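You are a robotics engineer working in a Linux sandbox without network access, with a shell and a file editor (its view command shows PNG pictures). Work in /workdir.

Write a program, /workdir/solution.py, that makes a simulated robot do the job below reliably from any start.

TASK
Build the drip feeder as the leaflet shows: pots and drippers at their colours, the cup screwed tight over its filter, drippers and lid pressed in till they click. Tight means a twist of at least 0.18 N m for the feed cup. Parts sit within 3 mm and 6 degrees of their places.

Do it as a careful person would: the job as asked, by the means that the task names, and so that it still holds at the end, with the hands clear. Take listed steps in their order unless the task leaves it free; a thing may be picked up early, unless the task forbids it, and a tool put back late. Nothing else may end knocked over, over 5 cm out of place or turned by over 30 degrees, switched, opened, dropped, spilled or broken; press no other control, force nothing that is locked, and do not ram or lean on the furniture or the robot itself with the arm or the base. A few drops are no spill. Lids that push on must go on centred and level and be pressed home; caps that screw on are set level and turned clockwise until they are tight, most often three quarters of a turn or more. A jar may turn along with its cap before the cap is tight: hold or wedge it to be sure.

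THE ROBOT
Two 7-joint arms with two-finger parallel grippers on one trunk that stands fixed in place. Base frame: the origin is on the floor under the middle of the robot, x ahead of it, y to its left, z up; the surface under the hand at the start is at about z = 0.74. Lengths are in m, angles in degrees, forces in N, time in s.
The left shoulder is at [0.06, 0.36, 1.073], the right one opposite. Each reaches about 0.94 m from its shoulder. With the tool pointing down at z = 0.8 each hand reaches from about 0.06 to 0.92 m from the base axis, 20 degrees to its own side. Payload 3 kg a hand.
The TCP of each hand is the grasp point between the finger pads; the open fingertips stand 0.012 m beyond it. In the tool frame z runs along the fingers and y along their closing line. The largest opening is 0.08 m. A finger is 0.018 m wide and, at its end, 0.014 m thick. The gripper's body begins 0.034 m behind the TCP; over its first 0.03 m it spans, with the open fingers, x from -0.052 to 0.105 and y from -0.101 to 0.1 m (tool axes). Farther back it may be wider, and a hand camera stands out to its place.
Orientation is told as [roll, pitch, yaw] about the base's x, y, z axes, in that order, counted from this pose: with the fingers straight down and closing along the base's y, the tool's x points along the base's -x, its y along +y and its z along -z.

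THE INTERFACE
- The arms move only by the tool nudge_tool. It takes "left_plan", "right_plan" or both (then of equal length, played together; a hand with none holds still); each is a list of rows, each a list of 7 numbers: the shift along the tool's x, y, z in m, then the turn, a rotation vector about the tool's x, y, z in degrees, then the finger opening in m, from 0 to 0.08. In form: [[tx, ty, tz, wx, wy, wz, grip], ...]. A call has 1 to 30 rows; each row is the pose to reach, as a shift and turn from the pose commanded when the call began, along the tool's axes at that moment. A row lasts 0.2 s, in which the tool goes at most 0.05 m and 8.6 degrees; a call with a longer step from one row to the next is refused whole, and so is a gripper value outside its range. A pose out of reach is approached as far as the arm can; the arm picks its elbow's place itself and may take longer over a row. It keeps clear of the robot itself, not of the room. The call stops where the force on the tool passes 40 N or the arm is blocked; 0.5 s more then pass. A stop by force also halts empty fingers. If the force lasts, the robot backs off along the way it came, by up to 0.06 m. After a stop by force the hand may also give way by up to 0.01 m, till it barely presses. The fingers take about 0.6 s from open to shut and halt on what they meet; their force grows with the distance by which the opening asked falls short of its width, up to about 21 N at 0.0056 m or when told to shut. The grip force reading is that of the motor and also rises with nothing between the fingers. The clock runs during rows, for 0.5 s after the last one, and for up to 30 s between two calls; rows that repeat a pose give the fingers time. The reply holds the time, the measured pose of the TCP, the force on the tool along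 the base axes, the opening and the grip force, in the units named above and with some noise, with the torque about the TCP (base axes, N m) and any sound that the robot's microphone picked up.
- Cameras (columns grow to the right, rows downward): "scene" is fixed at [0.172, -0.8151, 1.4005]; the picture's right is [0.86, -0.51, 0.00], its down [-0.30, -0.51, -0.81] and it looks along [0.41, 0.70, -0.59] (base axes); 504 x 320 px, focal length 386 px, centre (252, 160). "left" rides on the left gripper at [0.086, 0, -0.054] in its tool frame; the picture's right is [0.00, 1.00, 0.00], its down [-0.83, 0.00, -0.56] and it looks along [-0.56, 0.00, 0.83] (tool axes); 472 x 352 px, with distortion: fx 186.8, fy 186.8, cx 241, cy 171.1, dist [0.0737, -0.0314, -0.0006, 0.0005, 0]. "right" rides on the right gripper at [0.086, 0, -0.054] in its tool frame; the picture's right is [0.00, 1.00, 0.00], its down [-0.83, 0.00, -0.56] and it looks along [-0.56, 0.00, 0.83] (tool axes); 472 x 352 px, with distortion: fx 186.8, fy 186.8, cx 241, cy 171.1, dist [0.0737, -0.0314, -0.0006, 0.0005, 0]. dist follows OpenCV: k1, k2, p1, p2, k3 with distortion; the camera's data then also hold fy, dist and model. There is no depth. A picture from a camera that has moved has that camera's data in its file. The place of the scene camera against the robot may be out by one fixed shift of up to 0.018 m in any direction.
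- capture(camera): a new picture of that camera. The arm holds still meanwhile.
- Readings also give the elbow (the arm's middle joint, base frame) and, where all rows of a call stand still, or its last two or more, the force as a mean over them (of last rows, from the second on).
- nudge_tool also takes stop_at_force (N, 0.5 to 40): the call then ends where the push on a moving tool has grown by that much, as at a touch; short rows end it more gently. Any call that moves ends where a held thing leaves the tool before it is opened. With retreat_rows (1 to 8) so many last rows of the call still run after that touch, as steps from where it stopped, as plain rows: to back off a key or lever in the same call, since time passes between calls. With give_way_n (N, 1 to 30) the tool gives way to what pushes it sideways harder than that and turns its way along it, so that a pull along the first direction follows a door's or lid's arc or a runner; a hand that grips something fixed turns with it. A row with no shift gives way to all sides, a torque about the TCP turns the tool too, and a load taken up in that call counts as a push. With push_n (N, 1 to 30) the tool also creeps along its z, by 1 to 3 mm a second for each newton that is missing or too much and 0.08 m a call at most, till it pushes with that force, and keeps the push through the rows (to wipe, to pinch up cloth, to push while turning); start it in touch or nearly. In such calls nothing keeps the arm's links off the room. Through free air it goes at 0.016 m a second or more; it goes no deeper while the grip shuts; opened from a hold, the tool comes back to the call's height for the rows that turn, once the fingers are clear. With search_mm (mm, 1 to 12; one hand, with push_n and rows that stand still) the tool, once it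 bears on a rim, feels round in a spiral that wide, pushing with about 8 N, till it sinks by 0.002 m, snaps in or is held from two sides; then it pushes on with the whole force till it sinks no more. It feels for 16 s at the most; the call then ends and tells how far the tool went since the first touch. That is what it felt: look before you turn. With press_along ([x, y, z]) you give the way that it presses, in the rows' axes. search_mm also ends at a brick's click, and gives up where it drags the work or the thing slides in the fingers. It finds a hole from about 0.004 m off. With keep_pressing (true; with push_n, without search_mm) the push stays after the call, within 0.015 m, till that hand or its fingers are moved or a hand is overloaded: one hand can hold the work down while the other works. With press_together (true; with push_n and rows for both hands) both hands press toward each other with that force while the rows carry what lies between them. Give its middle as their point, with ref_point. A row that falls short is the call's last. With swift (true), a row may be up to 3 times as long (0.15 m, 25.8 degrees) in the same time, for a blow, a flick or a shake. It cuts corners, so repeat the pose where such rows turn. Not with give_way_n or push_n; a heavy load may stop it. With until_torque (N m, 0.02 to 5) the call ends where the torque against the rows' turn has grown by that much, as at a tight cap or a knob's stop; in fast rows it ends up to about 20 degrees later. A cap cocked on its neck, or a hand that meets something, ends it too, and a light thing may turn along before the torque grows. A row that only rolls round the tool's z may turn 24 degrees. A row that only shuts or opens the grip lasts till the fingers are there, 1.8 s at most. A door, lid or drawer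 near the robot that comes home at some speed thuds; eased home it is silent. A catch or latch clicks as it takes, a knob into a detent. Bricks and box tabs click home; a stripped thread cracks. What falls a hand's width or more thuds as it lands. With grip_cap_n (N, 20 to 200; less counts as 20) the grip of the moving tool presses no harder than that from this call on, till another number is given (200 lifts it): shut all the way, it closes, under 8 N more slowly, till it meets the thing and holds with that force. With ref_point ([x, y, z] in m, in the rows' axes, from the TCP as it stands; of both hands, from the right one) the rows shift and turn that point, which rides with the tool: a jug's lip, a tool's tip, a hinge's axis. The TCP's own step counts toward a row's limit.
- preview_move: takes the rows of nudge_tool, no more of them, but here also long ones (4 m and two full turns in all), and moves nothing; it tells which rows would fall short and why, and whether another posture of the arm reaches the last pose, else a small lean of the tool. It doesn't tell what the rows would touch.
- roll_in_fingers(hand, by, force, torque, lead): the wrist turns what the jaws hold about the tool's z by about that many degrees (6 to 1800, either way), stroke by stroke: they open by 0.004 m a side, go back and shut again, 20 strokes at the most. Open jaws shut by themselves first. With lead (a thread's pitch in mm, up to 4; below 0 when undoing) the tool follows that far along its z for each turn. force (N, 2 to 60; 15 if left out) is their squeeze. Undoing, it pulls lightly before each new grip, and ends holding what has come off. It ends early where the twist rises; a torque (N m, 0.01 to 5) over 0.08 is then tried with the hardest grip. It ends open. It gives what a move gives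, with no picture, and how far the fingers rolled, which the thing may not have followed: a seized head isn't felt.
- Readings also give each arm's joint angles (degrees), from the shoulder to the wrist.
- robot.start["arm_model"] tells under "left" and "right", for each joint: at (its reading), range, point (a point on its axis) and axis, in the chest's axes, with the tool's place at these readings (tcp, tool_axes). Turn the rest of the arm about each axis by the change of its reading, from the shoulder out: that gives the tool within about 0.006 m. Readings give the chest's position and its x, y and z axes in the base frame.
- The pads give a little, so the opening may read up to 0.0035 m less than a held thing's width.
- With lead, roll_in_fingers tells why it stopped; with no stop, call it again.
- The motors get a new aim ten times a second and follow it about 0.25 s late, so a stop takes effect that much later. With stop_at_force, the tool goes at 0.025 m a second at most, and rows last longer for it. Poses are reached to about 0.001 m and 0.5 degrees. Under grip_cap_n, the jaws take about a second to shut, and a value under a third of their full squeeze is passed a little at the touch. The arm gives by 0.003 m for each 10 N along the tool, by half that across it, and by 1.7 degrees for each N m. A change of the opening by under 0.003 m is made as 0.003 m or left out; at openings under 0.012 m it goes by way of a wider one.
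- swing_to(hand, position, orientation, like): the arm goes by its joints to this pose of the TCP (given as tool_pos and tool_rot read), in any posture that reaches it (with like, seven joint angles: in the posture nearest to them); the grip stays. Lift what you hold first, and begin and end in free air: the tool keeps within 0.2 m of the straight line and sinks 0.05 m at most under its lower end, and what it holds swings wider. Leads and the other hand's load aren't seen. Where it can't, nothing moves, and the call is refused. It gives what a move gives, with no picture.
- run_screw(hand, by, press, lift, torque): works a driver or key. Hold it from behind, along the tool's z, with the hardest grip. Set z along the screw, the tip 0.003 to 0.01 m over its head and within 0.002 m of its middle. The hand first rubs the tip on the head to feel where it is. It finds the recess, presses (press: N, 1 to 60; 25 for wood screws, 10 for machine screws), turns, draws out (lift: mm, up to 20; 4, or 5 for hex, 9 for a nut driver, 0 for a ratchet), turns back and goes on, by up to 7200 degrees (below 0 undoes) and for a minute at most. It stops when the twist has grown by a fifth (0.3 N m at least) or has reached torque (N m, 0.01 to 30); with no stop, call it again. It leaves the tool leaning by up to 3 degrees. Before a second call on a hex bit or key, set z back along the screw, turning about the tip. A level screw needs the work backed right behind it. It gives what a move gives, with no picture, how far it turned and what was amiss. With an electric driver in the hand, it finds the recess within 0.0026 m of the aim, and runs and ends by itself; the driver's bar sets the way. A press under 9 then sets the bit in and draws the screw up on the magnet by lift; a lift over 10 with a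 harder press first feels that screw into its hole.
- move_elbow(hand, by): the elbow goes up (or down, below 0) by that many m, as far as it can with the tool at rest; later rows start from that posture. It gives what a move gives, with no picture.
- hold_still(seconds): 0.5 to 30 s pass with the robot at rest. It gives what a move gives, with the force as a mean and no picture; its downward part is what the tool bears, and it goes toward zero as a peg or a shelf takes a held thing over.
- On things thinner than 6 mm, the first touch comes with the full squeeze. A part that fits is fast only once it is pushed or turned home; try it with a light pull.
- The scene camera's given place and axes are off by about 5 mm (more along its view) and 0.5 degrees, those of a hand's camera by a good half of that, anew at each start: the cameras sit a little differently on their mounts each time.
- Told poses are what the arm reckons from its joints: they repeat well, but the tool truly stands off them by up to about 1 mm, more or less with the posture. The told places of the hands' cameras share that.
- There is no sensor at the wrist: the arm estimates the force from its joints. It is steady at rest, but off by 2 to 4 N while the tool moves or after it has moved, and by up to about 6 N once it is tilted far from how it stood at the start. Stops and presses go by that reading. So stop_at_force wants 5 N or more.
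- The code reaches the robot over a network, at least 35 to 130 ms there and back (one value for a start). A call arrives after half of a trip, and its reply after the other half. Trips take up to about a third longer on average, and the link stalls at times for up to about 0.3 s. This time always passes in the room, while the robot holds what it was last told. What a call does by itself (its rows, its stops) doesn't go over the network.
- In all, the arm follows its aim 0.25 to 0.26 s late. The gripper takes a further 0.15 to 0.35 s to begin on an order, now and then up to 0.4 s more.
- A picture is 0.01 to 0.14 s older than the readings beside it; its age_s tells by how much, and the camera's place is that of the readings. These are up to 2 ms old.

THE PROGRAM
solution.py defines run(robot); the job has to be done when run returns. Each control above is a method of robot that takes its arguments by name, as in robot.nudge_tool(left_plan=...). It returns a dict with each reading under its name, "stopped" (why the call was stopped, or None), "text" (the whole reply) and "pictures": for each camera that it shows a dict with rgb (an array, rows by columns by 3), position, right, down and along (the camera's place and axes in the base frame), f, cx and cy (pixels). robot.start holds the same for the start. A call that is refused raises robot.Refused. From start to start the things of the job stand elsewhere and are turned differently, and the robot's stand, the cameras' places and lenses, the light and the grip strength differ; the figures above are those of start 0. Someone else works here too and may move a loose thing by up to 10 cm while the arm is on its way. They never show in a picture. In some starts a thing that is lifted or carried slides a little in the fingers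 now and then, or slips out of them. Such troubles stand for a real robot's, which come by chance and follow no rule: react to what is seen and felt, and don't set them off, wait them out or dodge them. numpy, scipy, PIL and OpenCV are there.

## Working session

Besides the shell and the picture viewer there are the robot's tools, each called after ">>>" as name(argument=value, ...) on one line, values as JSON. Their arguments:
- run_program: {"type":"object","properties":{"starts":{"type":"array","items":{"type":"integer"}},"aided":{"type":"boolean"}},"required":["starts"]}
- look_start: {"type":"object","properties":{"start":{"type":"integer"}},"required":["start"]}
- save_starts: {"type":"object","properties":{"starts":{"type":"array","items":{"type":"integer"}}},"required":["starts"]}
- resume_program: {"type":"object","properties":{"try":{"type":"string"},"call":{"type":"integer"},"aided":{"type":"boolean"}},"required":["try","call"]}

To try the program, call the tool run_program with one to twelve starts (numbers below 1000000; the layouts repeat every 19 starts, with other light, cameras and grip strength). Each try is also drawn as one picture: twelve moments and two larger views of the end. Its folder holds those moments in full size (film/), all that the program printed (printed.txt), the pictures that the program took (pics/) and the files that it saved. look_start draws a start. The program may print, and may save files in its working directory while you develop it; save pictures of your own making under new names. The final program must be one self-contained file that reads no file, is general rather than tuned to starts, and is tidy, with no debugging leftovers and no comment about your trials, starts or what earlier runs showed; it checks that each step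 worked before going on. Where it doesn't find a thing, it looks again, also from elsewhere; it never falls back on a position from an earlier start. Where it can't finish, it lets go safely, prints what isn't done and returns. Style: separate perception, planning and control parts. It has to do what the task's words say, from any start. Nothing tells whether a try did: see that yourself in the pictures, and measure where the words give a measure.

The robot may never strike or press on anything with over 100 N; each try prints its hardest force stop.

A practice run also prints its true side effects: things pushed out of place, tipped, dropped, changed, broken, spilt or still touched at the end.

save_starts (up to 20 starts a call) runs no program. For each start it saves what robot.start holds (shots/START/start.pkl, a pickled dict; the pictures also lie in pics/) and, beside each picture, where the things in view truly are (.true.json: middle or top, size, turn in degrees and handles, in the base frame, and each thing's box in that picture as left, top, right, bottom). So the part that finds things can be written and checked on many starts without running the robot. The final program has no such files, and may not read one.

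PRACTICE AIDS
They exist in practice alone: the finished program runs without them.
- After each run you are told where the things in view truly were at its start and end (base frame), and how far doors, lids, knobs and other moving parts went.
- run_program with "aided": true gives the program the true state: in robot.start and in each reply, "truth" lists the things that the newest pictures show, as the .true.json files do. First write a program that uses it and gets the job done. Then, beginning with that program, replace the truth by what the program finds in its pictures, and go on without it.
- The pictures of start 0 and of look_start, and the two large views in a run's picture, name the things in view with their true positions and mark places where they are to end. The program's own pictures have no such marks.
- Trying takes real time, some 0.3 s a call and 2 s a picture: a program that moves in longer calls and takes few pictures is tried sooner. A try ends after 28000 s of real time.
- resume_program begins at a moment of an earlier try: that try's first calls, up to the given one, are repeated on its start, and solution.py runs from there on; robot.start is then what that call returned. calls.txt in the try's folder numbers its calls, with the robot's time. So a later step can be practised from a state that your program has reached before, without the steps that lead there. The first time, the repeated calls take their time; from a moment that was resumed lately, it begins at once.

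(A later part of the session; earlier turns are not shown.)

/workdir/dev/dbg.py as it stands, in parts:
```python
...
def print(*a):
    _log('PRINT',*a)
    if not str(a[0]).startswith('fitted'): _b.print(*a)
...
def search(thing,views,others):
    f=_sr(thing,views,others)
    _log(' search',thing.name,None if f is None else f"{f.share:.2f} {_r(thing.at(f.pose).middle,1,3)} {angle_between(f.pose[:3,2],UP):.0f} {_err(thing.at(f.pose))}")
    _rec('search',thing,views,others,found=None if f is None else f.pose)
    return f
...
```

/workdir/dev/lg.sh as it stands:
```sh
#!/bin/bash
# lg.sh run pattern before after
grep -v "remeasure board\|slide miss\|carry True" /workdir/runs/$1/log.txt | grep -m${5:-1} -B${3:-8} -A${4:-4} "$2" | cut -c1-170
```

>>> run_program(starts=[57,66,60,59,63,61], aided=true)

```text
start 57: the program ran to its end; ended at 921 s after 540 calls; force stops 0; side effects: none; picture: runs/025_start57/film.png
truly, at the start (base frame, m): red seedling pot middle [0.517, -0.384, 0.787], turned 25.0 degrees; green seedling pot middle [0.58, 0.111, 0.787], turned -153.0 degrees; yellow seedling pot middle [0.562, 0.278, 0.765], turned -143.0 degrees; blue feed rail middle [0.753, -0.15, 0.766], turned -90.0 degrees; feed filter middle [0.632, 0.204, 0.764], turned -119.0 degrees; red dripper middle [0.657, 0.118, 0.757], turned -177.0 degrees; green dripper middle [0.494, -0.455, 0.748], turned -144.0 degrees; yellow dripper middle [0.614, -0.342, 0.757], turned 127.0 degrees; feed cup middle [0.675, -0.473, 0.794], turned 149.0 degrees; orange cup lid middle [0.764, 0.103, 0.763], turned 28.0 degrees; feeder stand middle [0.607, -0.15, 0.807], turned -90.0 degrees; feeder board middle [0.66, -0.15, 0.756], turned -90.0 degrees
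truly, at the end (base frame, m): red seedling pot middle [0.583, -0.065, 0.795], turned -38.0 degrees; green seedling pot middle [0.583, -0.149, 0.795], turned 28.0 degrees; yellow seedling pot middle [0.583, -0.236, 0.795], turned -176.0 degrees; blue feed rail middle [0.631, -0.15, 0.87], turned -90.0 degrees; red dripper middle [0.598, -0.065, 0.87], turned -57.0 degrees; green dripper middle [0.598, -0.15, 0.87], turned -103.0 degrees; yellow dripper middle [0.598, -0.235, 0.87], turned -121.0 degrees; feed cup middle [0.657, -0.15, 0.92], turned -148.0 degrees; orange cup lid middle [0.656, -0.15, 0.972], turned -47.0 degrees
green pot: it is no longer where it was

start 66: the program ran to its end; ended at 1078 s after 607 calls; force stops 0; side effects: none; picture: runs/025_start66/film.png
truly, at the start (base frame, m): red seedling pot middle [0.413, -0.215, 0.778], turned 89.0 degrees; green seedling pot middle [0.56, 0.12, 0.787], turned -90.0 degrees; yellow seedling pot middle [0.601, 0.295, 0.778], turned 65.0 degrees; blue feed rail middle [0.753, -0.1, 0.766], turned -90.0 degrees; feed filter middle [0.645, 0.189, 0.764], turned 25.0 degrees; red dripper middle [0.63, 0.102, 0.757], turned -120.0 degrees; green dripper middle [0.551, -0.463, 0.753], turned 43.0 degrees; yellow dripper middle [0.64, -0.32, 0.773], turned -90.0 degrees; feed cup middle [0.644, -0.516, 0.785], turned 95.0 degrees; orange cup lid middle [0.727, 0.151, 0.763], turned -117.0 degrees; feeder stand middle [0.607, -0.1, 0.807], turned -90.0 degrees; feeder board middle [0.66, -0.1, 0.756], turned -90.0 degrees; muslin middle [0.597, -0.693, 0.757], its own corners [[0.703, -0.629, 0.741], [0.662, -0.735, 0.741], [0.624, -0.835, 0.761], [0.45, -0.622, 0.741]],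 38% lying open
truly, at the end (base frame, m): red seedling pot middle [0.581, -0.015, 0.795], turned -109.0 degrees; green seedling pot middle [0.581, -0.1, 0.795], turned 157.0 degrees; yellow seedling pot middle [0.582, -0.185, 0.795], turned -172.0 degrees; blue feed rail middle [0.631, -0.1, 0.87], turned -90.0 degrees; red dripper middle [0.598, -0.015, 0.87], turned -33.0 degrees; green dripper middle [0.598, -0.1, 0.87], turned -98.0 degrees; yellow dripper middle [0.598, -0.185, 0.87], turned -74.0 degrees; feed cup middle [0.657, -0.1, 0.92], turned 85.0 degrees; orange cup lid middle [0.656, -0.1, 0.972], turned 18.0 degrees; muslin middle [0.597, -0.693, 0.757], its own corners [[0.703, -0.629, 0.741], [0.662, -0.735, 0.741], [0.624, -0.835, 0.761], [0.45, -0.622, 0.741]], 38% lying open
red pot: it slipped out of the fingers
yellow pot: it stuck 16 mm over its seat
yellow pot: there is no room for the hand

start 60: the program ran to its end; ended at 863 s after 500 calls; force stops 0; side effects: none; picture: runs/025_start60/film.png
truly, at the start (base frame, m): red seedling pot middle [0.71, -0.32, 0.787], turned -90.0 degrees; green seedling pot middle [0.638, 0.097, 0.778], turned 16.0 degrees; yellow seedling pot middle [0.671, 0.201, 0.787], turned -69.0 degrees; blue feed rail middle [0.913, -0.302, 0.766], turned -94.0 degrees; feed filter middle [0.784, 0.248, 0.764], turned -111.0 degrees; red dripper middle [0.792, 0.181, 0.757], turned 170.0 degrees; green dripper middle [0.599, -0.351, 0.748], turned -173.0 degrees; yellow dripper middle [0.814, -0.303, 0.757], turned 38.0 degrees; feed cup middle [0.806, -0.442, 0.794], turned 81.0 degrees; orange cup lid middle [0.864, 0.157, 0.763], turned -54.0 degrees
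truly, at the end (base frame, m): red seedling pot middle [0.732, -0.015, 0.795], turned -179.0 degrees; green seedling pot middle [0.733, -0.1, 0.795], turned 118.0 degrees; yellow seedling pot middle [0.732, -0.184, 0.795], turned 132.0 degrees; blue feed rail middle [0.781, -0.099, 0.87], turned -90.0 degrees; red dripper middle [0.748, -0.014, 0.87], turned -11.0 degrees; green dripper middle [0.748, -0.099, 0.87], turned -167.0 degrees; yellow dripper middle [0.748, -0.184, 0.87], turned -146.0 degrees; feed cup middle [0.807, -0.099, 0.92], turned 114.0 degrees; orange cup lid middle [0.806, -0.099, 0.972], turned -87.0 degrees
filter: it slipped out of the fingers

start 59: the program ran to its end; ended at 1181 s after 701 calls; force stops 13, the hardest at 49 N; side effects: drip lid is still touched; picture: runs/025_start59/film.png
truly, at the start (base frame, m): red seedling pot middle [0.543, -0.245, 0.766], turned -116.0 degrees; green seedling pot middle [0.66, 0.22, 0.787], turned -90.0 degrees; yellow seedling pot middle [0.549, 0.327, 0.765], turned 88.0 degrees; blue feed rail middle [0.853, 0.0, 0.766], turned -90.0 degrees; feed filter middle [0.776, 0.306, 0.764], turned 38.0 degrees; red dripper middle [0.762, 0.237, 0.757], turned 13.0 degrees; green dripper middle [0.592, -0.317, 0.748], turned -141.0 degrees; yellow dripper middle [0.706, -0.206, 0.757], turned 115.0 degrees; feed cup middle [0.768, -0.307, 0.794], turned 59.0 degrees; orange cup lid middle [0.863, 0.215, 0.763], turned 150.0 degrees; feeder stand middle [0.706, 0.0, 0.807], turned -90.0 degrees; feeder board middle [0.76, 0.0, 0.756], turned -90.0 degrees; muslin middle [0.696, -0.594, 0.757], its own corners [[0.803, -0.53, 0.741], [0.762, -0.635, 0.741], [0.723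, -0.735, 0.761], [0.549, -0.522, 0.741]], 38% lying open
truly, at the end (base frame, m): red seedling pot middle [0.683, 0.085, 0.795], turned 161.0 degrees; green seedling pot middle [0.682, -0.001, 0.795], turned -126.0 degrees; yellow seedling pot middle [0.682, -0.086, 0.795], turned -86.0 degrees; blue feed rail middle [0.321, 0.489, 0.968], turned 3.0 degrees; red dripper middle [0.241, 0.452, 0.993], turned 78.0 degrees; green dripper middle [0.323, 0.456, 0.969], turned -52.0 degrees; yellow dripper middle [0.404, 0.461, 0.946], turned 130.0 degrees; feed cup middle [0.333, 0.518, 1.015], turned -25.0 degrees; orange cup lid middle [0.348, 0.52, 1.065], turned 168.0 degrees
ot seen where it was
lid: the left arm was stopped on its way (stopped in row 7 (left hand): the force on the tool passed its limit at 48 N (the readings are from after the stop); the commanded pose is now the measured one)
lid: the left arm was stopped on its way (stopped in row 3 (left hand): the force on the tool passed its limit at 48 N (the readings are from after the stop); the commanded pose is now the measured one)
lid: the left arm was stopped on its way (stopped in row 3 (left hand): the force on the tool passed its limit at 46 N (the readings are from after the stop); the commanded pose is now the measured one)
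lid: the left arm was stopped on its way (stopped in row 3 (left hand): the force on the tool passed its limit at 49 N (the readings are from after the stop); the commanded pose is now the measured one)
lid: the left arm was stopped on its way (stopped in row 3 (left hand): the force on the tool passed its limit at 49 N (the readings are from after the stop); the commanded pose is now the measured one)
lid: the left arm was stopped on its way (stopped in row 3 (left hand): the force on the tool passed its limit at 48 N (the readings are from after the stop); the commanded pose is now the measured one)
lid: the left arm was stopped on its way (stopped in row 3 (left hand): the force on the tool passed its limit at 46 N (the readings are from after the stop); the commanded pose is now the measured one)
lid: the left arm was stopped on its way (stopped in row 3 (left hand): the force on the tool passed its limit at 48 N (the readings are from after the stop); the commanded pose is now the measured one)
lid: the left arm was stopped on its way (stopped in row 3 (left hand): the force on the tool passed its limit at 44 N (the readings are from after the stop); the commanded pose is now the measured one)
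lid: the left arm was stopped on its way (stopped in row 3 (left hand): the force on the tool passed its limit at 42 N (the readings are from after the stop); the commanded pose is now the measured one)
lid: the left arm was stopped on its way (stopped in row 3 (left hand): the force on the tool passed its limit at 42 N (the readings are from after the stop); the commanded pose is now the measured one)
lid: the left arm was stopped on its way (stopped in row 3 (left hand): the force on the tool passed its limit at 43 N (the readings are from after the stop); the commanded pose is now the measured one)
the lid could not be fitted; not done: lid

start 63: the program ran to its end; ended at 1169 s after 786 calls; force stops 0; side effects: drip pot yellow on the floor; picture: runs/025_start63/film.png
truly, at the start (base frame, m): red seedling pot middle [0.613, -0.168, 0.787], turned 89.0 degrees; green seedling pot middle [0.615, 0.266, 0.787], turned -113.0 degrees; yellow seedling pot middle [0.537, 0.401, 0.765], turned 87.0 degrees; blue feed rail middle [0.853, 0.05, 0.766], turned -90.0 degrees; feed filter middle [0.732, 0.408, 0.764], turned -25.0 degrees; red dripper middle [0.775, 0.249, 0.757], turned -73.0 degrees; green dripper middle [0.586, -0.279, 0.764], turned -88.0 degrees; yellow dripper middle [0.717, -0.188, 0.757], turned -107.0 degrees; feed cup middle [0.783, -0.264, 0.794], turned 144.0 degrees; orange cup lid middle [0.834, 0.318, 0.763], turned -85.0 degrees; feeder stand middle [0.706, 0.05, 0.807], turned -90.0 degrees; feeder board middle [0.76, 0.05, 0.756], turned -90.0 degrees; muslin middle [0.696, -0.544, 0.757], its own corners [[0.803, -0.48, 0.741], [0.762, -0.585, 0.741], [0.723, -0.685, 0.761], [0.549, -0.472, 0.741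]], 38% lying open
truly, at the end (base frame, m): red seedling pot middle [0.683, 0.135, 0.795], turned -152.0 degrees; green seedling pot middle [0.683, 0.049, 0.795], turned 103.0 degrees; yellow seedling pot middle [0.398, -0.013, 0.026], turned 71.0 degrees; blue feed rail middle [0.853, 0.05, 0.766], turned -90.0 degrees; feed filter middle [0.732, 0.408, 0.764], turned -25.0 degrees; red dripper middle [0.775, 0.249, 0.757], turned -73.0 degrees; green dripper middle [0.586, -0.279, 0.764], turned -88.0 degrees; yellow dripper middle [0.717, -0.188, 0.757], turned -107.0 degrees; feed cup middle [0.783, -0.264, 0.794], turned 145.0 degrees; orange cup lid middle [0.834, 0.318, 0.763], turned -85.0 degrees
green pot: it slipped out of the fingers
yellow pot: it slipped out of the fingers
yellow pot: it is no longer where it was
yellow pot: it is no longer where it was
yellow pot: no grasp was found for it
yellow pot: no grasp was found for it
yellow pot: it is no longer where it was
the yellow pot was not found; not done: yellow pot, rail, red dripper, green dripper, yellow dripper, filter, cup, lid

start 61: the program ran to its end; ended at 1128 s after 662 calls; force stops 0; side effects: none; picture: runs/025_start61/film.png
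truly, at the start (base frame, m): red seedling pot middle [0.527, -0.23, 0.778], turned -111.0 degrees; green seedling pot middle [0.593, 0.186, 0.778], turned 86.0 degrees; yellow seedling pot middle [0.721, 0.327, 0.778], turned -89.0 degrees; blue feed rail middle [0.903, -0.1, 0.766], turned -90.0 degrees; feed filter middle [0.822, 0.286, 0.755], turned 17.0 degrees; red dripper middle [0.814, 0.12, 0.757], turned 12.0 degrees; green dripper middle [0.71, -0.429, 0.757], turned 88.0 degrees; yellow dripper middle [0.808, -0.336, 0.757], turned 135.0 degrees; feed cup middle [0.791, -0.411, 0.794], turned -105.0 degrees; orange cup lid middle [0.872, 0.178, 0.763], turned -96.0 degrees; feeder stand middle [0.757, -0.1, 0.807], turned -90.0 degrees; feeder board middle [0.81, -0.1, 0.756], turned -90.0 degrees
truly, at the end (base frame, m): red seedling pot middle [0.734, -0.015, 0.795], turned 39.0 degrees; green seedling pot middle [0.734, -0.098, 0.795], turned 9.0 degrees; yellow seedling pot middle [0.734, -0.184, 0.795], turned 38.0 degrees; blue feed rail middle [0.782, -0.099, 0.87], turned -90.0 degrees; red dripper middle [0.749, -0.014, 0.87], turned -9.0 degrees; green dripper middle [0.749, -0.099, 0.87], turned 144.0 degrees; yellow dripper middle [0.749, -0.184, 0.87], turned 163.0 degrees; feed cup middle [0.808, -0.099, 0.92], turned 133.0 degrees; orange cup lid middle [0.807, -0.099, 0.972], turned -126.0 degrees
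red pot: the grasp failed, -0 mm short and 0 mm wide
red pot: it is no longer where it was
yellow pot: there is no room for the hand
yellow pot: there is no room for the hand
green dripper: it stuck 16 mm over its seat
filter: there is no room for the hand
```

```bash
cd /workdir; grep -n "PLAN lid" runs/025_start59/log.txt; awk '/PLAN lid/{f=1} f' runs/025_start59/log.txt | cut -c1-200 | head -120
```

```text
440:[628 1058s] PLAN lid left c0.8 tilt10 lean10 w18/32 final=True 1.2s
[628 1058s] PLAN lid left c0.8 tilt10 lean10 w18/32 final=True 1.2s
[637 1073s]   remeasure board True 0.99 0.59 [-0.7,-0.5,-0.0] [-0.0,0.0,0.1] [759.5,-0.4,749.0]
[637 1073s]   settle lid 0.99 0.0 [0.3,0.4,0.4] ERR[-0.4,0.2,0.2] tilt 0.0/0
[638 1076s]       slide miss [-0.5,-0.4,-0.0] [-0.17,0.14,0.04] 12.0
[640 1077s]   remeasure board True 0.98 1.05 [0.2,-0.2,0.1] [-0.0,-0.0,0.0] [759.7,-0.6,749.2]
[640 1077s]   settle lid 0.95 0.0 [0.0,-0.0,-0.0] ERR[-0.4,0.2,0.2] tilt 0.0/0
[641 1078s]       slide miss [-0.5,-0.3,0.1] [-0.15,0.12,0.2] 12.0
[642 1082s]       slide miss [-0.4,-0.4,-0.0] [-0.15,0.12,0.2] 8.0
[644 1085s]       slide miss [-0.1,-0.4,0.2] [0.0,0.0,-0.0]
[645 1086s]       slide miss [0.0,-0.6,-0.0] [0.0,0.0,-0.0]
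[646 1088s]       carry True [0.861,0.215,0.97] [-0.0,0.0,0.0,-0.0,-0.0,0.0,0.0]
[647 1092s]       carry True [0.751,0.006,1.069] [-8.0,1.0,14.0,0.0,-10.0,-0.0,4.0]
[650 1094s]   held lid shares [0.75,0.8] d [0.9,-0.5,-0.5] [0.4,0.1,-0.0] ERR[0.4,0.1,1.1] tilt 0.3/1
[650 1094s]   remeasure cup True 0.87 0.45 [-2.2,-2.1,-0.0] [-0.0,-0.1,-0.0] ERR[-0.0,-1.5,0.5] tilt 0.7/1
[651 1098s]       slide miss [-0.3,0.0,-0.2] [-0.03,-0.13,0.08] 12.0
[653 1098s]   held lid shares [0.65,0.65] d [-0.3,-0.1,0.3] [0.2,-0.0,-0.0] ERR[0.6,-0.9,0.3] tilt 0.7/1
[653 1098s]   remeasure cup True 0.64 0.25 [0.4,0.1,-0.2] [-0.3,-0.1,-0.0] ERR[0.3,-1.1,0.3] tilt 0.9/1
[654 1100s]       slide miss [0.2,-0.2,-0.6] [0.3,0.16,0.09] 12.0
[655 1102s]       slide miss [0.8,0.4,2.3] [-0.1,-0.14,0.25]
[655 1102s]     dip [756.4,0.0,990.3] 2.3
[657 1106s]     nudge [0.7556, 0.0008, 0.991] [2.8, 1.9, 7.3] 0.0163 heard: snap
[657 1106s]       slide miss [0.8,0.8,4.2] [0.3,-0.24,0.26]
[657 1106s]     dip [754.8,0.0,990.3] 4.2
[659 1109s]       slide miss [-0.5,0.1,4.1] [-0.0,0.25,0.17]
[659 1109s]     dip [758.0,0.0,990.3] 4.1
[661 1113s]       slide miss [0.4,-0.4,4.2] [-0.0,-0.14,0.15]
[661 1113s]     dip [755.6,1.4,990.3] 4.2
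[663 1116s]       slide miss [0.6,1.1,4.2] [0.1,0.25,0.18]
[663 1116s]     dip [757.2,-1.4,990.3] 4.2
[665 1120s]       slide miss [1.3,1.4,4.2] [-0.0,-0.04,0.23]
[665 1120s]     dip [755.6,-1.4,990.3] 4.2
[667 1123s]       slide miss [0.2,-0.5,3.9] [-0.1,0.16,0.19]
[667 1123s]     dip [757.2,1.4,990.3] 3.9
[669 1126s]       slide miss [1.4,0.6,4.6] [-0.0,-0.14,0.15]
[669 1126s]     dip [753.4,0.0,990.3] 4.6
[671 1130s]       slide miss [0.4,0.4,4.3] [-0.0,0.16,0.19]
[671 1130s]     dip [756.4,0.0,990.3] 4.3
[672 1131s]       slide miss [0.5,0.4,7.7] [-0.0,-0.04,0.23] 7.0
[672 1131s] PRINT lid: it stuck 8 mm over its seat
[673 1133s]       slide miss [-0.4,-0.9,-0.5] [0.1,-0.1,-0.08]
[674 1135s]       slide miss [0.2,-1.2,-0.8] [0.1,-0.1,-0.08]
[675 1137s]       carry True [0.756,-0.001,1.069] [-5.0,1.0,9.0,-0.0,-6.0,0.0,3.0]
[678 1138s]   held lid shares [0.32,0.74] d [2.0,0.2,5.4] [0.4,8.0,-0.1] ERR[0.2,-0.0,0.2] tilt 7.3/1
[678 1138s]   remeasure cup False 0.12 0.06 [3.2,-2.6,-0.3] [0.1,-0.0,0.0] ERR[0.3,0.9,-77.7] tilt 0.9/1
[679 1142s]       slide miss [-0.5,-0.1,-0.9] [0.24,-0.02,0.12] 12.0
[681 1143s]   held lid shares [0.71,0.68] d [-0.4,-0.1,0.2] [-0.1,-0.0,0.1] ERR[0.1,-0.5,0.8] tilt 1.0/8
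[681 1143s]   remeasure cup False 0.16 0.06 [1.3,-3.7,-2.4] [-0.8,-0.2,-0.0] ERR[-3.7,6.9,-13.7] tilt 0.9/8
[682 1144s]       slide miss [-0.2,-0.6,-0.7] [0.03,0.12,0.07] 12.0
[682 1144s] PRINT lid: the cup is not seen where it was
[683 1146s]       slide miss [0.2,-0.2,-0.3] [-0.0,-0.0,0.0]
[684 1147s]       slide miss [0.3,-0.5,-0.7] [-0.0,-0.0,0.0]
[685 1153s]       carry True [0.542,0.249,0.97] [-21.0,1.0,21.0,0.0,-3.0,-1.0,3.0]
[686 1155s]     nudge [0.5462, 0.246, 0.8773] [0.3, -1.3, 5.3] 0.0167 stopped in row 7 (left hand): the force on the tool passed its limit at 48 N (the readings are from after the stop)
[686 1155s] PRINT lid: the left arm was stopped on its way (stopped in row 7 (left hand): the force on the tool passed its limit at 48 N (the readings are from after the stop); the commanded pose is n
[687 1157s]     nudge [0.5472, 0.2461, 0.8767] [0.7, -1.1, 5.0] 0.0167 stopped in row 3 (left hand): the force on the tool passed its limit at 48 N (the readings are from after the stop)
[687 1157s] PRINT lid: the left arm was stopped on its way (stopped in row 3 (left hand): the force on the tool passed its limit at 48 N (the readings are from after the stop); the commanded pose is n
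[688 1159s]     nudge [0.5481, 0.2466, 0.8767] [0.7, 0.4, 6.8] 0.0167 stopped in row 3 (left hand): the force on the tool passed its limit at 46 N (the readings are from after the stop)
[688 1159s] PRINT lid: the left arm was stopped on its way (stopped in row 3 (left hand): the force on the tool passed its limit at 46 N (the readings are from after the stop); the commanded pose is n
[689 1160s]     nudge [0.5491, 0.2477, 0.8766] [1.9, -1.2, 5.9] 0.0167 stopped in row 3 (left hand): the force on the tool passed its limit at 49 N (the readings are from after the stop)
[689 1160s] PRINT lid: the left arm was stopped on its way (stopped in row 3 (left hand): the force on the tool passed its limit at 49 N (the readings are from after the stop); the commanded pose is n
[690 1162s]     nudge [0.5497, 0.2486, 0.8766] [1.0, -0.9, 6.8] 0.0167 stopped in row 3 (left hand): the force on the tool passed its limit at 49 N (the readings are from after the stop)
[690 1162s] PRINT lid: the left arm was stopped on its way (stopped in row 3 (left hand): the force on the tool passed its limit at 49 N (the readings are from after the stop); the commanded pose is n
[691 1164s]     nudge [0.55, 0.2481, 0.8765] [0.5, 0.5, 7.5] 0.0167 stopped in row 3 (left hand): the force on the tool passed its limit at 48 N (the readings are from after the stop)
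[691 1164s] PRINT lid: the left arm was stopped on its way (stopped in row 3 (left hand): the force on the tool passed its limit at 48 N (the readings are from after the stop); the commanded pose is n
[692 1165s]     nudge [0.551, 0.2484, 0.8764] [2.2, -0.2, 8.7] 0.0167 stopped in row 3 (left hand): the force on the tool passed its limit at 46 N (the readings are from after the stop)
[692 1165s] PRINT lid: the left arm was stopped on its way (stopped in row 3 (left hand): the force on the tool passed its limit at 46 N (the readings are from after the stop); the commanded pose is n
[693 1167s]     nudge [0.551, 0.2483, 0.8763] [1.6, -0.2, 8.3] 0.0167 stopped in row 3 (left hand): the force on the tool passed its limit at 48 N (the readings are from after the stop)
[693 1167s] PRINT lid: the left arm was stopped on its way (stopped in row 3 (left hand): the force on the tool passed its limit at 48 N (the readings are from after the stop); the commanded pose is n
[694 1169s]     nudge [0.55, 0.2478, 0.8756] [1.0, -0.4, 5.2] 0.0171 stopped in row 3 (left hand): the force on the tool passed its limit at 44 N (the readings are from after the stop)
[694 1169s] PRINT lid: the left arm was stopped on its way (stopped in row 3 (left hand): the force on the tool passed its limit at 44 N (the readings are from after the stop); the commanded pose is n
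[695 1171s]     nudge [0.5497, 0.2478, 0.874] [1.0, -0.4, 9.3] 0.0171 stopped in row 3 (left hand): the force on the tool passed its limit at 42 N (the readings are from after the stop)
[695 1171s] PRINT lid: the left arm was stopped on its way (stopped in row 3 (left hand): the force on the tool passed its limit at 42 N (the readings are from after the stop); the commanded pose is n
[696 1172s]     nudge [0.55, 0.2489, 0.874] [0.6, -0.2, 7.2] 0.0171 stopped in row 3 (left hand): the force on the tool passed its limit at 42 N (the readings are from after the stop)
[696 1172s] PRINT lid: the left arm was stopped on its way (stopped in row 3 (left hand): the force on the tool passed its limit at 42 N (the readings are from after the stop); the commanded pose is n
[697 1174s]     nudge [0.5502, 0.2494, 0.8739] [1.7, -0.9, 8.5] 0.0171 stopped in row 3 (left hand): the force on the tool passed its limit at 43 N (the readings are from after the stop)
[697 1174s] PRINT lid: the left arm was stopped on its way (stopped in row 3 (left hand): the force on the tool passed its limit at 43 N (the readings are from after the stop); the commanded pose is n
[697 1174s] PRINT the lid could not be fitted; not done: lid
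[698 1176s]     nudge [0.5499, 0.2489, 0.8736] [0.2, 0.8, 8.4] 0.0171 stopped in row 3 (left hand): the force on the tool passed its limit at 43 N (the readings are from after the stop)
[701 1181s] END real 1231 cpu 126 MB 201
```

View /workdir/runs/025_start59/film.png

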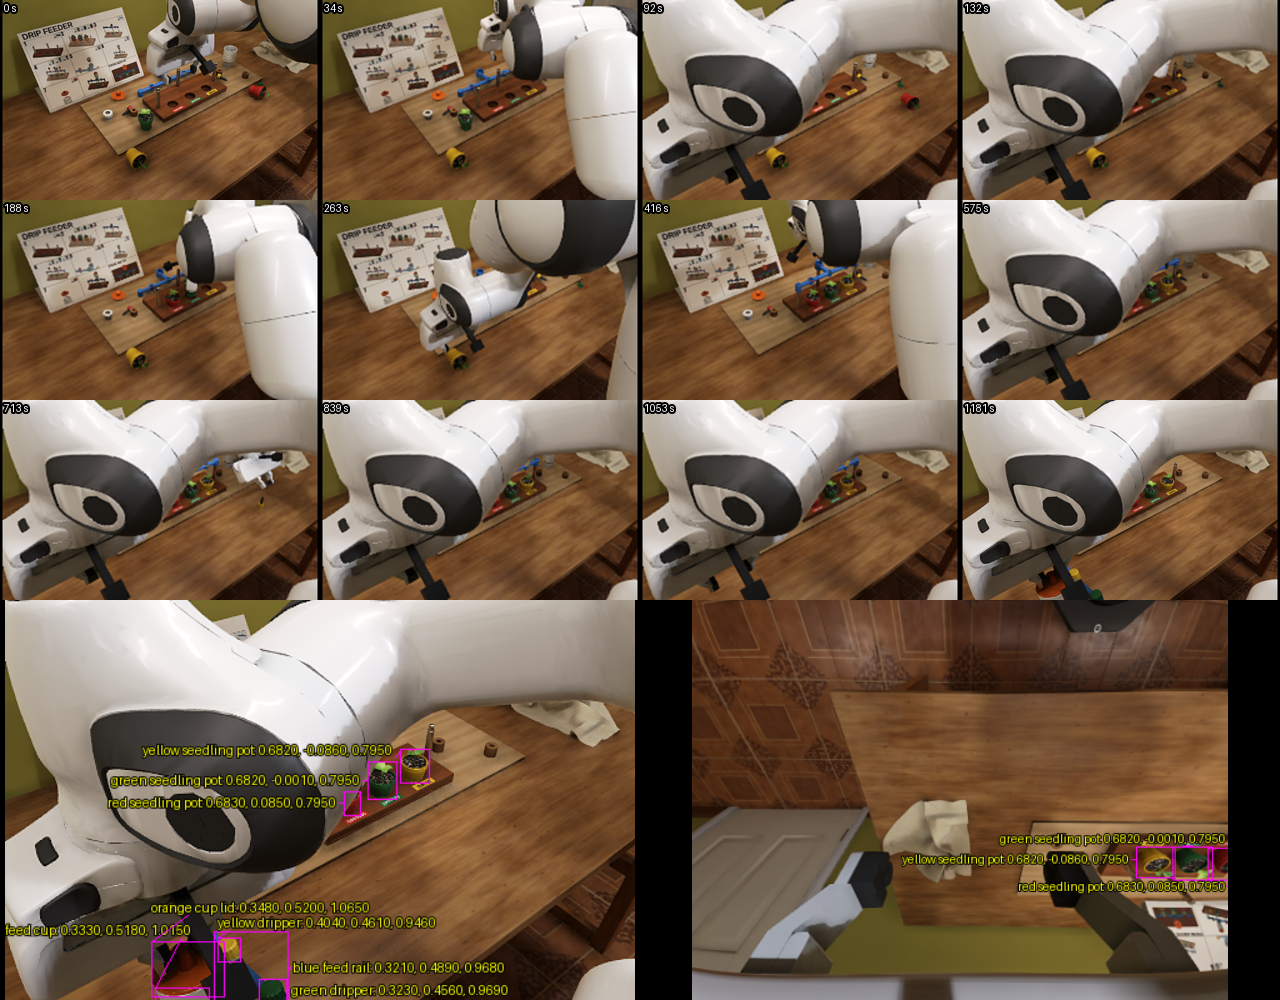

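```bash
cd /workdir; cat > dev/dips.py <<'E'
import re,glob,sys,collections
out=collections.defaultdict(list)
for f in sorted(sum((glob.glob(f'/workdir/runs/{p}/log.txt') for p in sys.argv[1:]),[])):
    L=open(f).read().split('\n'); name=None; seq=None
    for l in L:
        m=re.search(r'held (.*) shares',l)
        if m: name=m.group(1).split()[-1]
        m=re.search(r'dip \S+ (\S+)',l)
        if m:
            if seq is None: seq=[]; out[name].append((f.split('/')[-2].replace('_start','/'),seq))
            seq.append('d'+m.group(1)); continue
        if seq is None: continue
        if re.search('seated|PRINT|remeasure|roll_|settle',l):
            if 'PRINT' in l: seq.append(l.split('PRINT')[1][:40])
            seq=None; continue
        t=re.search(r'nudge ([\d.]+ )?\[([^\]]*)\] \[([^\]]*)\]',l)
        if t: seq.append(f"{float(t.group(1) or 0):.0f}N@{float(t.group(2).split(', ')[2])*1e3:.1f}"+('!' if 'snap' in l else ''))
        t=re.search(r'slide miss \[[^,]*,[^,]*,([^\]]*)\] \S+ (7|12|26|30|33).0',l)
        if t: seq.append(f"m{t.group(2)}:{t.group(1)}")
        if 'wiggle' in l: seq.append('W'+l.split('wiggle')[1].strip())
for k,v in out.items():
    print('==',k,len(v))
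    for n,s in v: print('  ',n,' '.join(s))
E
python3 dev/dips.py '025*'; grep -c "glide off" runs/025*/log.txt
```

```text
== pot 18
   025/57 d0.3 7N@809.3
   025/57 d0.1 7N@801.5
   025/57 d2.1 d2.2 d2.3 d2.2 d2.3 d2.2 d1.1 7N@816.8 m12:1.2
   025/59 d-0.1 7N@808.6
   025/59 d4.7 d4.7 d4.2 d0.2 m7:2.6
   025/59 d3.2 d4.2 d3.5 d-0.1 m7:2.2
   025/60 d0.1 m7:2.9
   025/60 d0.3 m7:2.2
   025/60 d-0.5 m7:2.8
   025/61 d4.6 d3.0 d5.1 d3.1 d4.8 d4.8 d4.9 d-0.4 m7:2.4
   025/61 d3.6 d-0.6 7N@808.9
   025/61 d-0.2 7N@809.0
   025/63 d3.6 d0.0 m7:2.1
   025/63 d4.4 d3.1 d4.5 d3.3 d4.3 d4.5 d4.5 d0.1 m7:2.0
   025/66 d0.6 m7:2.1
   025/66 d2.4 d3.7 d0.1 m7:1.8
   025/66 d4.5 d4.7 d4.3 d4.4 d4.1 d4.3 d4.0 d4.7 d4.7 d4.2 d4.0 d3.6 d3.1 d3.4 d3.8 d4.1 d4.1 d4.1 d4.6 d3.2 7N@823.5 12N@823.2  yellow pot: it stuck 16 mm over its sea
   025/66 d-0.2 7N@808.9
== rail 5
   025/57 d0.9 7N@875.7
   025/59 d3.0 d2.7 d3.7 d1.1 7N@886.7 12N@885.9 W[0.0,-0.3,-2.2] 7N@878.8
   025/60 d1.1 m7:4.8 W[0.1,-0.3,-3.0] m7:1.7
   025/61 d1.6 d1.1 m7:1.4
   025/66 d1.1 m7:-0.1
== dripper 16
   025/57 d0.4 7N@901.3 m12:2.0
   025/57 d0.2 7N@913.7 m12:0.9
   025/57 d0.4 7N@918.0 m12:-0.3
   025/59 d0.6 m7:0.1
   025/59 d0.3 7N@923.9 m12:0.7
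   025/59 d0.4 m7:-0.1
   025/60 d0.2 m7:-0.2
   025/60 d0.5 m7:-0.1
   025/60 d0.3 7N@916.3 m12:0.5
   025/61 d0.8 7N@919.2 m12:0.5
   025/61 d0.1 7N@916.9 12N@916.2  green dripper: it stuck 16 mm over its 
   025/61 d0.2 7N@916.2 m12:1.8
   025/61 d0.0 7N@917.1 m12:0.5
   025/66 d-0.2 7N@900.3 m12:4.2
   025/66 d-0.3 m7:0.2
   025/66 d0.2 7N@900.6 m12:3.0
== filter 5
   025/57 d3.5 d4.7 d3.0 d3.0 d4.7 d5.1 d2.2 7N@911.0 m12:1.9
   025/59 d2.3 d2.6 d2.6 d1.6 d4.2 d1.8 7N@910.9 m12:1.8
   025/60 d0.6 m7:0.9
   025/61 d2.9 d3.4 d-0.3 7N@901.1 m12:6.1
   025/66 d1.4 d2.3 d0.1 m7:-0.5
== cup 5
   025/57 d-0.1 m7:0.7 m12:0.1
   025/59 d4.6 d-0.1 m7:1.4 m12:-0.4
   025/60 d3.8 d3.9 d-0.2 m7:1.5 m12:0.0
   025/61 d0.1 m7:3.0 m12:0.2
   025/66 d-0.3 m7:0.9 m12:0.1
== lid 5
   025/57 d3.8 d4.0 d3.7 d3.6 d4.0 d4.0 d2.9 d3.9 d4.1 d4.2 d3.9 d4.0 d3.8 d3.9 d1.1 m7:4.3 26N@984.6! m26:8.5
   025/59 d2.3 0N@991.0! d4.2 d4.1 d4.2 d4.2 d4.2 d3.9 d4.6 d4.3 m7:7.7  lid: it stuck 8 mm over its seat
   025/60 d1.0 m7:4.2 26N@984.9! m26:10.6
   025/61 d0.8 m7:3.7 26N@984.4! m26:10.4
   025/66 d4.0 d4.2 d2.5 d4.2 d2.1 d4.1 d3.7 d4.3 d4.4 d3.7 m7:5.2 m26:10.3 m30:11.9 0N@986.4!
runs/025_start57/log.txt:0
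runs/025_start59/log.txt:0
runs/025_start60/log.txt:0
runs/025_start61/log.txt:0
runs/025_start63/log.txt:0
runs/025_start66/log.txt:0
```

```bash
cd /workdir; dev/lg.sh 025_start63 "PRINT yellow pot: it slipped" 25 60
```

```text
[93 138s]   settle green pot 0.82 0.0 [-0.3,-0.1,0.2] ERR[1.1,-0.5,0.6] tilt 0.1/0
[97 146s]     nudge [0.6156, 0.2647, 0.8391] [0.3, 0.8, -0.4] 0.031 stopped in row 5 (left hand): the held thing left the tool
[97 146s] PRINT green pot: it slipped out of the fingers
[107 156s]  search green pot 0.79 [0.618,0.263,0.787] 0 ERR[1.0,-0.2,0.3] tilt 0.0/0
[107 156s] PLAN green pot left c1.0 tilt0 lean0 w54/68 final=True 3.4s
[112 164s]   settle green pot 0.89 0.0 [-0.2,-0.0,-0.0] ERR[0.9,-0.2,0.3] tilt 0.0/0
[115 168s]   settle green pot 0.85 0.0 [-0.2,0.1,0.5] ERR[0.7,-0.1,0.8] tilt 0.0/0
[127 192s]   held green pot shares [0.68,0.69] d [0.5,-0.9,-0.5] [0.5,-0.3,-0.0] ERR[3.6,-1.2,2.2] tilt 1.1/1
[127 192s]   remeasure stand True 0.86 0.67 [0.8,-1.2,-0.8] [0.1,0.0,0.2] [701.0,49.2,773.4]
[130 196s]   held green pot shares [0.69,0.69] d [0.1,-0.1,-0.0] [-0.0,-0.0,-0.0] ERR[3.5,-1.2,1.2] tilt 0.6/1
[130 196s]   remeasure stand True 0.78 0.31 [0.3,0.0,0.2] [0.1,0.1,-0.1] [701.3,49.2,773.6]
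[132 200s]     dip [684.9,48.9,824.4] 4.4
[134 204s]     dip [683.3,48.9,824.4] 3.1
[136 208s]     dip [686.5,48.9,824.4] 4.5
[138 212s]     dip [684.1,50.3,824.4] 3.3
[140 215s]     dip [685.7,47.5,824.4] 4.3
[142 219s]     dip [684.1,47.5,824.4] 4.5
[144 222s]     dip [685.7,50.3,824.4] 4.5
[146 226s]     dip [681.9,48.9,824.4] 0.1
[152 234s]   seated green pot True 0.85 0.1 [0.4,-1.1,0.1] 0.1 ERR[2.6,0.3,0.6] tilt 0.3/0
[152 234s] PRINT fitted the green pot
[152 234s] PLAN yellow pot left c6.6 tilt24 lean60 w54/68 final=True 2.4s
[160 245s]   settle yellow pot 0.87 0.0 [0.1,0.3,-0.3] ERR[0.3,-0.9,0.3] tilt 80.0/80
[163 249s]   settle yellow pot 0.87 0.0 [0.5,-0.1,-0.3] ERR[0.8,-1.0,-0.0] tilt 80.0/80
[170 264s]     nudge [0.5772, 0.2534, 0.9084] [1.1, 1.8, -3.2] 0.0332 heard: thud stopped in row 13 (left hand): the held thing left the tool
[170 264s] PRINT yellow pot: it slipped out of the fingers
[171 267s]     swing [0.5703, 0.2544, 0.9552] [2.2, 1.2, 1.5] 0.0 heard: thud
[179 274s]  search yellow pot None
[183 279s]  search yellow pot None
[187 283s]  search yellow pot None
[191 287s]  search yellow pot None
[195 294s]  search yellow pot None
[199 298s]  search yellow pot None
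[204 306s]  search yellow pot None
[209 312s]  search yellow pot None
[216 323s]  search yellow pot None
[221 330s]  search yellow pot None
[226 336s]  search yellow pot 0.53 [0.771,-0.714,0.766] 80 ERR[372.6,-700.5,739.6] tilt 80.0/80
[226 336s] PLAN yellow pot right c6.5 tilt10 lean90 w54/68 final=False 8.6s
[232 352s]   settle yellow pot 0.13 0.0 [10.5,-5.0,0.1] ERR[383.1,-705.5,739.6] tilt 80.0/80
[232 352s] PRINT yellow pot: it is no longer where it was
[241 361s]  search yellow pot None
[245 367s]  search yellow pot None
[249 374s]  search yellow pot None
[254 381s]  search yellow pot None
[259 389s]  search yellow pot None
[264 397s]  search yellow pot None
[269 404s]  search yellow pot None
[274 411s]  search yellow pot None
[282 426s]  search yellow pot 0.54 [0.772,-0.714,0.779] 50 ERR[373.8,-700.7,753.4] tilt 50.3/80
[282 426s] PLAN yellow pot right c5.8 tilt10 lean60 w54/68 final=True 2.6s
[291 443s]   settle yellow pot 0.0 0.1 [0.0,0.0,0.0] ERR[373.8,-700.7,753.4] tilt 50.3/80
[291 443s] PRINT yellow pot: it is no longer where it was
[300 455s]  search yellow pot None
[304 461s]  search yellow pot None
[308 467s]  search yellow pot None
[313 474s]  search yellow pot None
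[318 481s]  search yellow pot None
[323 489s]  search yellow pot None
[328 496s]  search yellow pot None
[333 503s]  search yellow pot None
[341 515s]  search yellow pot None
[346 521s]  search yellow pot None
[351 528s]  search yellow pot None
[356 534s]  search yellow pot None
[363 545s]  search yellow pot None
[368 551s]  search yellow pot None
[373 559s]  search yellow pot None
[378 565s]  search yellow pot None
[383 572s]  search yellow pot None
[388 579s]  search yellow pot None
[396 593s]  search yellow pot None
[401 599s]  search yellow pot None
[406 605s]  search yellow pot None
[411 612s]  search yellow pot None
[418 622s]  search yellow pot None
[423 629s]  search yellow pot None
[428 636s]  search yellow pot None
[433 643s]  search yellow pot None
[438 650s]  search yellow pot None
[443 657s]  search yellow pot None
[451 671s]  search yellow pot None
[456 678s]  search yellow pot None
[461 684s]  search yellow pot 0.50 [1.138,0.622,0.765] 90 ERR[740.3,634.8,738.5] tilt 90.4/80
[461 684s] PLAN yellow pot NONE 0.3s
[461 684s] SWEEP yellow pot None 6.9s
```

```bash
cd /workdir; cat dev/parts/p0_head.py dev/parts/p2_models.py
```

```text
"""Builds the drip feeder with two arms and their hand cameras.

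Sections: geometry, models of the things, perception, planning, control, and the job itself.
Lengths are in metres and angles in degrees unless a name says otherwise; poses are 4 x 4 matrices.
"""
import itertools
from contextlib import suppress
from dataclasses import dataclass, replace
from functools import lru_cache

import cv2
import numpy as np
from scipy.spatial.transform import Rotation

HANDS = ("left", "right")
UP = np.array([0.0, 0.0, 1.0])


class Trouble(Exception):
    """A step did not work out; the message tells what was seen or felt."""


class NoWay(Trouble):
    """An arm cannot go to a pose from where it is."""


class Bumped(Trouble):
    """A hand has met something that was not known to be there."""


class Slipped(Trouble):
    """The held thing has left the fingers."""


# ======================================================================================
# Models of the things and of the hand
# ======================================================================================
# A paint names the colour that a solid shows; None stands for a part whose look is unclear.

COLOURS = ("red", "green", "yellow")
TABLE_Z, BOARD_THICKNESS, STAND_THICKNESS = 0.74, 0.009, 0.024
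SLOTS = (0.085, 0.0, -0.085)        # sockets, labels and dripper ports, along the stand and the rail
POSTS = (0.14, -0.14)
SOCKET_X, LABEL_X, PORT_X, BOARD_X = -0.016, -0.049, 0.06, 0.062
SOCKET_DEPTH, RAIL_HEIGHT, PIPE_Z = 0.016, 0.080, 0.019
DRIPPER_SEAT, FILTER_SEAT, CUP_SEAT, LID_SEAT = -0.007, 0.014, 0.022, 0.082
THREAD_START = 0.006                # how far above its seat the cup rests before it is screwed down
THREAD_PITCH_MM = 3.0
FINGERTIP = 0.012                   # how far the fingers reach beyond the TCP


def disc(z, radius, paint, frame=None):
    return Cone(z, z + 0.0002, radius, paint, frame)


def mouth(z, outer, inner):
    """The flat rim of a tube and the opening within it."""
    return [disc(z, outer, "bright"), disc(z + 0.0001, inner, "hollow")]


def pot_shape(colour):
    return Shape([Cone(0.0, 0.014, (0.0193, 0.0195), colour), Cone(0.014, 0.042, (0.0195, 0.0252), colour),
                  Cone(0.042, 0.0507, 0.0268, colour), Cone(0.0507, 0.076, (0.006, 0.015), None)],
                 [disc(0.0507, 0.024, None), Cone(0.062, 0.078, (0.018, 0.022), None)])


def dripper_shape(colour):
    return Shape([Cone(0.0, 0.0075, (0.0007, 0.0049), "black"), Cone(0.0075, 0.0343, 0.0049, "black"),
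                  Cone(0.0343, 0.0475, 0.0105, colour)])


def filter_shape():
    return Shape([Cone(0.0, 0.019, 0.0114, "grey"), Cone(0.019, 0.029, 0.017, "grey")], mouth(0.029, 0.017, 0.0086))


def cup_shape():
    return Shape([Cone(0.0, 0.028, 0.0219, "grey"), Cone(0.028, 0.036, (0.0219, 0.0291), "grey"),
                  Cone(0.036, 0.0895, 0.0291, "grey")], mouth(0.0895, 0.0291, 0.0258))


def lid_shape():
    return Shape([Cone(0.0, 0.0095, (0.0232, 0.0245), "orange"), Cone(0.0095, 0.0115, 0.0287, "orange"),
                  Cone(0.0115, 0.028, 0.009, "orange")])


def rail_shape():
    """The origin lies under the middle port; y runs along the pipe and x toward the cup's port."""
    solids = [Cone(-0.14, 0.14, 0.0074, "blue", shift(z=PIPE_Z) @ turn(x=90)),
              Cone(0.0, PORT_X, 0.0074, "blue", shift(z=PIPE_Z) @ turn(y=90)),
              Cone(0.0085, 0.034, 0.017, "blue", shift(x=PORT_X))]
    solids += [Cone(0.0, 0.0265, 0.0105, "blue", shift(y=y)) for y in POSTS]
    solids += [Cone(0.0093, 0.0266, 0.0111, "blue", shift(y=y)) for y in SLOTS]
    marks = [Cone(0.0195, 0.0245, 0.0114, None, shift(y=y)) for y in SLOTS]
    marks += [disc(0.0266, 0.0048, "hollow", shift(y=y)) for y in SLOTS] + [disc(0.034, 0.012, "hollow", shift(x=PORT_X))]
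    return Shape(solids, marks)


def stand_shape(labels):
    """The origin lies on the top face, midway between the end posts; x points away from the labels."""
    solids = [Slab((-0.060, 0.077), (-0.16, 0.16), (-STAND_THICKNESS, 0.0), "mahogany"),
              Cone(0.0, RAIL_HEIGHT, 0.007, None, shift(x=PORT_X))]
    for y in POSTS:
        solids += [Cone(0.0, RAIL_HEIGHT, 0.007, None, shift(y=y)),
                   Cone(RAIL_HEIGHT, RAIL_HEIGHT + 0.012, 0.0045, None, shift(y=y))]
    marks = [Slab((-0.0077, 0.0077), (-0.0251, 0.0251), (0.0, 0.0002), paint, shift(LABEL_X, y))
             for y, paint in zip(SLOTS, labels)]
    marks += [disc(0.0, 0.0205, "hollow", shift(SOCKET_X, y)) for y in SLOTS]
    return Shape(solids, marks)


def board_shape():
    """The origin lies in the middle of the top face; the studs are the drippers' holders."""
    holders = [Cone(0.0, 0.024, 0.013, "brown", shift(x, y)) for x, y in ((-0.02, 0.22), (-0.02, -0.22), (-0.1, -0.3))]
    return Shape([Slab((-0.15, 0.15), (-0.36, 0.36), (-BOARD_THICKNESS, 0.0), "tan"), *holders])


def leaflet_shape():
    """With a margin all round; the origin lies in the middle of the lower front edge."""
    return Shape([Box((-0.006, 0.04), (-0.22, 0.22), (0.0, 0.29), "print", turn(y=20))])


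@lru_cache(maxsize=None)
def finger_shape(opening):
    solids, marks = [], []
    for frame in (shift(y=opening / 2), turn(z=180) @ shift(y=opening / 2)):
        solids += [Box((-0.0095, 0.0095), (0.001, 0.009), (-0.0056, 0.0084), "black", frame),
                   Box((-0.0095, 0.0095), (0.009, 0.014), (-0.0056, 0.0084), "metal", frame),
                   Box((-0.009, 0.009), (-0.003, 0.003), (-0.026, 0.0), "metal", frame @ shift(0, 0.0115, -0.005) @ turn(x=28)),
                   Box((-0.0105, 0.0105), (0.012, 0.027), (-0.036, -0.025), None, frame)]
        marks += [Box((-0.009, 0.009), (-0.001, 0.001), (-0.005, 0.008), None, frame)]
    return Shape(solids, marks)


def balls(x, y, z, radius):
    """Balls, as rows of x, y, z and radius, that fill a box."""
    axes = [spaced(low + radius, high - radius, 1.1 * radius) if high - low > 2.2 * radius else [(low + high) / 2]
            for low, high in (x, y, z)]
    return np.array([(*centre, radius) for centre in itertools.product(*axes)])


def finger_balls(opening):
    """Points on the outside of the fingers, in the tool frame, as balls of no size."""
    section = [(0.0, 0.012), (0.007, 0.012), (0.014, 0.012), (0.014, 0.008), (0.0, 0.004), (0.014, 0.004), (0.014, 0.0),
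               (0.0, -0.005), (0.014, -0.005), (0.019, -0.013), (0.024, -0.021), (0.027, -0.028)]
    return np.array([(x, side * (opening / 2 + y), z, 0.0)
                     for y, z in section for x in (-0.009, 0.0, 0.009) for side in (-1, 1)])


PALM_BALLS = np.vstack([
    balls((-0.024, 0.024), (-0.104, 0.104), (-0.058, -0.033), 0.012),
    balls((-0.034, 0.034), (-0.106, 0.106), (-0.115, -0.045), 0.034),
    balls((-0.056, -0.025), (-0.019, 0.019), (-0.085, -0.041), 0.010),
    balls((0.070, 0.112), (-0.020, 0.020), (-0.090, -0.043), 0.013),
    balls((0.030, 0.090), (-0.015, 0.015), (-0.105, -0.075), 0.015),
    balls((-0.050, 0.050), (-0.050, 0.050), (-0.290, -0.090), 0.050),
    balls((0.015, 0.085), (-0.070, 0.070), (-0.170, -0.110), 0.030)])


@dataclass(eq=False)
class Thing:
    name: str
    shape: Shape
    paint: str = None           # the paint that it is sought by
    pose: np.ndarray = None     # None while its place is not known
    rests: tuple = (0,)         # tilts at which it lies still on a level surface
    round: bool = False         # whether a turn about its own z leaves it the same

    @property
    def middle(self):
        return carry(self.pose, self.shape.middle)

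    @property
    def axis(self):
        return self.pose[:3, 2]

    @property
    def heights(self):
        z = carry(self.pose, self.shape.skin)[:, 2]
        return z.min(), z.max()

    def at(self, pose):
        return replace(self, pose=pose)


@dataclass
class Site:
    """A place on a part that the pads can close on, along y of its frame; the tool may lean about that line."""
    frame: np.ndarray
    width: float
    cost: float = 0.0
    steepest: float = 180.0     # the largest lean with which the part can be fitted
    leans: range = range(-170, 181, 10)


@dataclass(eq=False)
class Part(Thing):
    sites: tuple = ()
    base: Thing = None          # what it is fitted to
    seat: np.ndarray = None     # its pose there, in the frame of the base
    depth: float = 0.0          # how far it goes into or over the base
    drop: float = 0.0           # how far above its seat it may be let go
    stands: bool = True         # whether it stays upright on the table
    fitted: bool = False
    lost_at: np.ndarray = None  # where it was last
    decoys: tuple = ()          # places where something else may have been taken for it

    @property
    def home(self):
        return self.base.pose @ self.seat

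    def lose(self, point):
        self.pose, self.lost_at = None, point


def pot_part(colour, stand, slot):
    sites = Site(shift(z=0.0455), 0.0536), Site(shift(z=0.029), 0.047, 3.0)
    return Part(colour + " pot", pot_shape(colour), colour, None, (0, 80, 180), True, sites,
                stand, shift(SOCKET_X, slot, -SOCKET_DEPTH), SOCKET_DEPTH, 0.004)


def rail_part(stand):
    sites = [Site(shift(0.027, 0.0, PIPE_Z) @ turn(z=yaw), 0.0155) for yaw in (0, 180)]
    sites += [Site(shift(PORT_X, 0.0, 0.025) @ turn(z=yaw), 0.034, 1.5) for yaw in range(0, 360, 45)]
    sites += [Site(shift(0.0, y, PIPE_Z) @ turn(y=roll) @ turn(z=yaw), 0.0155, 30 * abs(y))
              for y in (0.035, -0.035, 0.055, -0.055) for roll in range(-30, 31, 15) for yaw in (90, -90)]
    return Part("rail", rail_shape(), "blue", None, (0, 180), False, tuple(sites),
                stand, shift(z=RAIL_HEIGHT) @ turn(y=-1.0), 0.012, 0.0)


def dripper_part(colour, rail, slot):
    sites = (Site(shift(z=0.041), 0.0212), Site(shift(z=0.047), 0.0212, 1.0), Site(shift(z=0.023), 0.0098, 2.0, -1),
             Site(shift(0.012, 0.0, 0.041) @ turn(x=90), 0.0132, 4.0, -1, range(90, 91)))
    return Part(colour + " dripper", dripper_shape(colour), colour, None, (0, 77, 180), True, sites,
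                rail, shift(0.0, slot, DRIPPER_SEAT), 0.034, 0.012, False)


def filter_part(rail):
    sites = Site(shift(z=0.0255), 0.034), Site(shift(z=0.01), 0.0235, 2.0, -1)
    return Part("filter", filter_shape(), "grey", None, (0, 75, 180), True, sites,
                rail, shift(PORT_X, 0.0, FILTER_SEAT), 0.020, 0.008)


def cup_part(rail):
    sites = Site(shift(z=0.075), 0.058, 0.0, 1), Site(shift(z=0.06), 0.058, 0.0, -1)
    return Part("cup", cup_shape(), "grey", None, (0, 90, 180), True, sites,
                rail, shift(PORT_X, 0.0, CUP_SEAT), 0.021, 0.0)


def lid_part(cup):
    sites = Site(shift(z=0.021), 0.018, 0.0, 31), Site(shift(z=0.0105), 0.0574, 5.0, -1)
    return Part("lid", lid_shape(), "orange", None, (0, 141, 180), True, sites, cup, shift(z=LID_SEAT), 0.006, 0.0)
```

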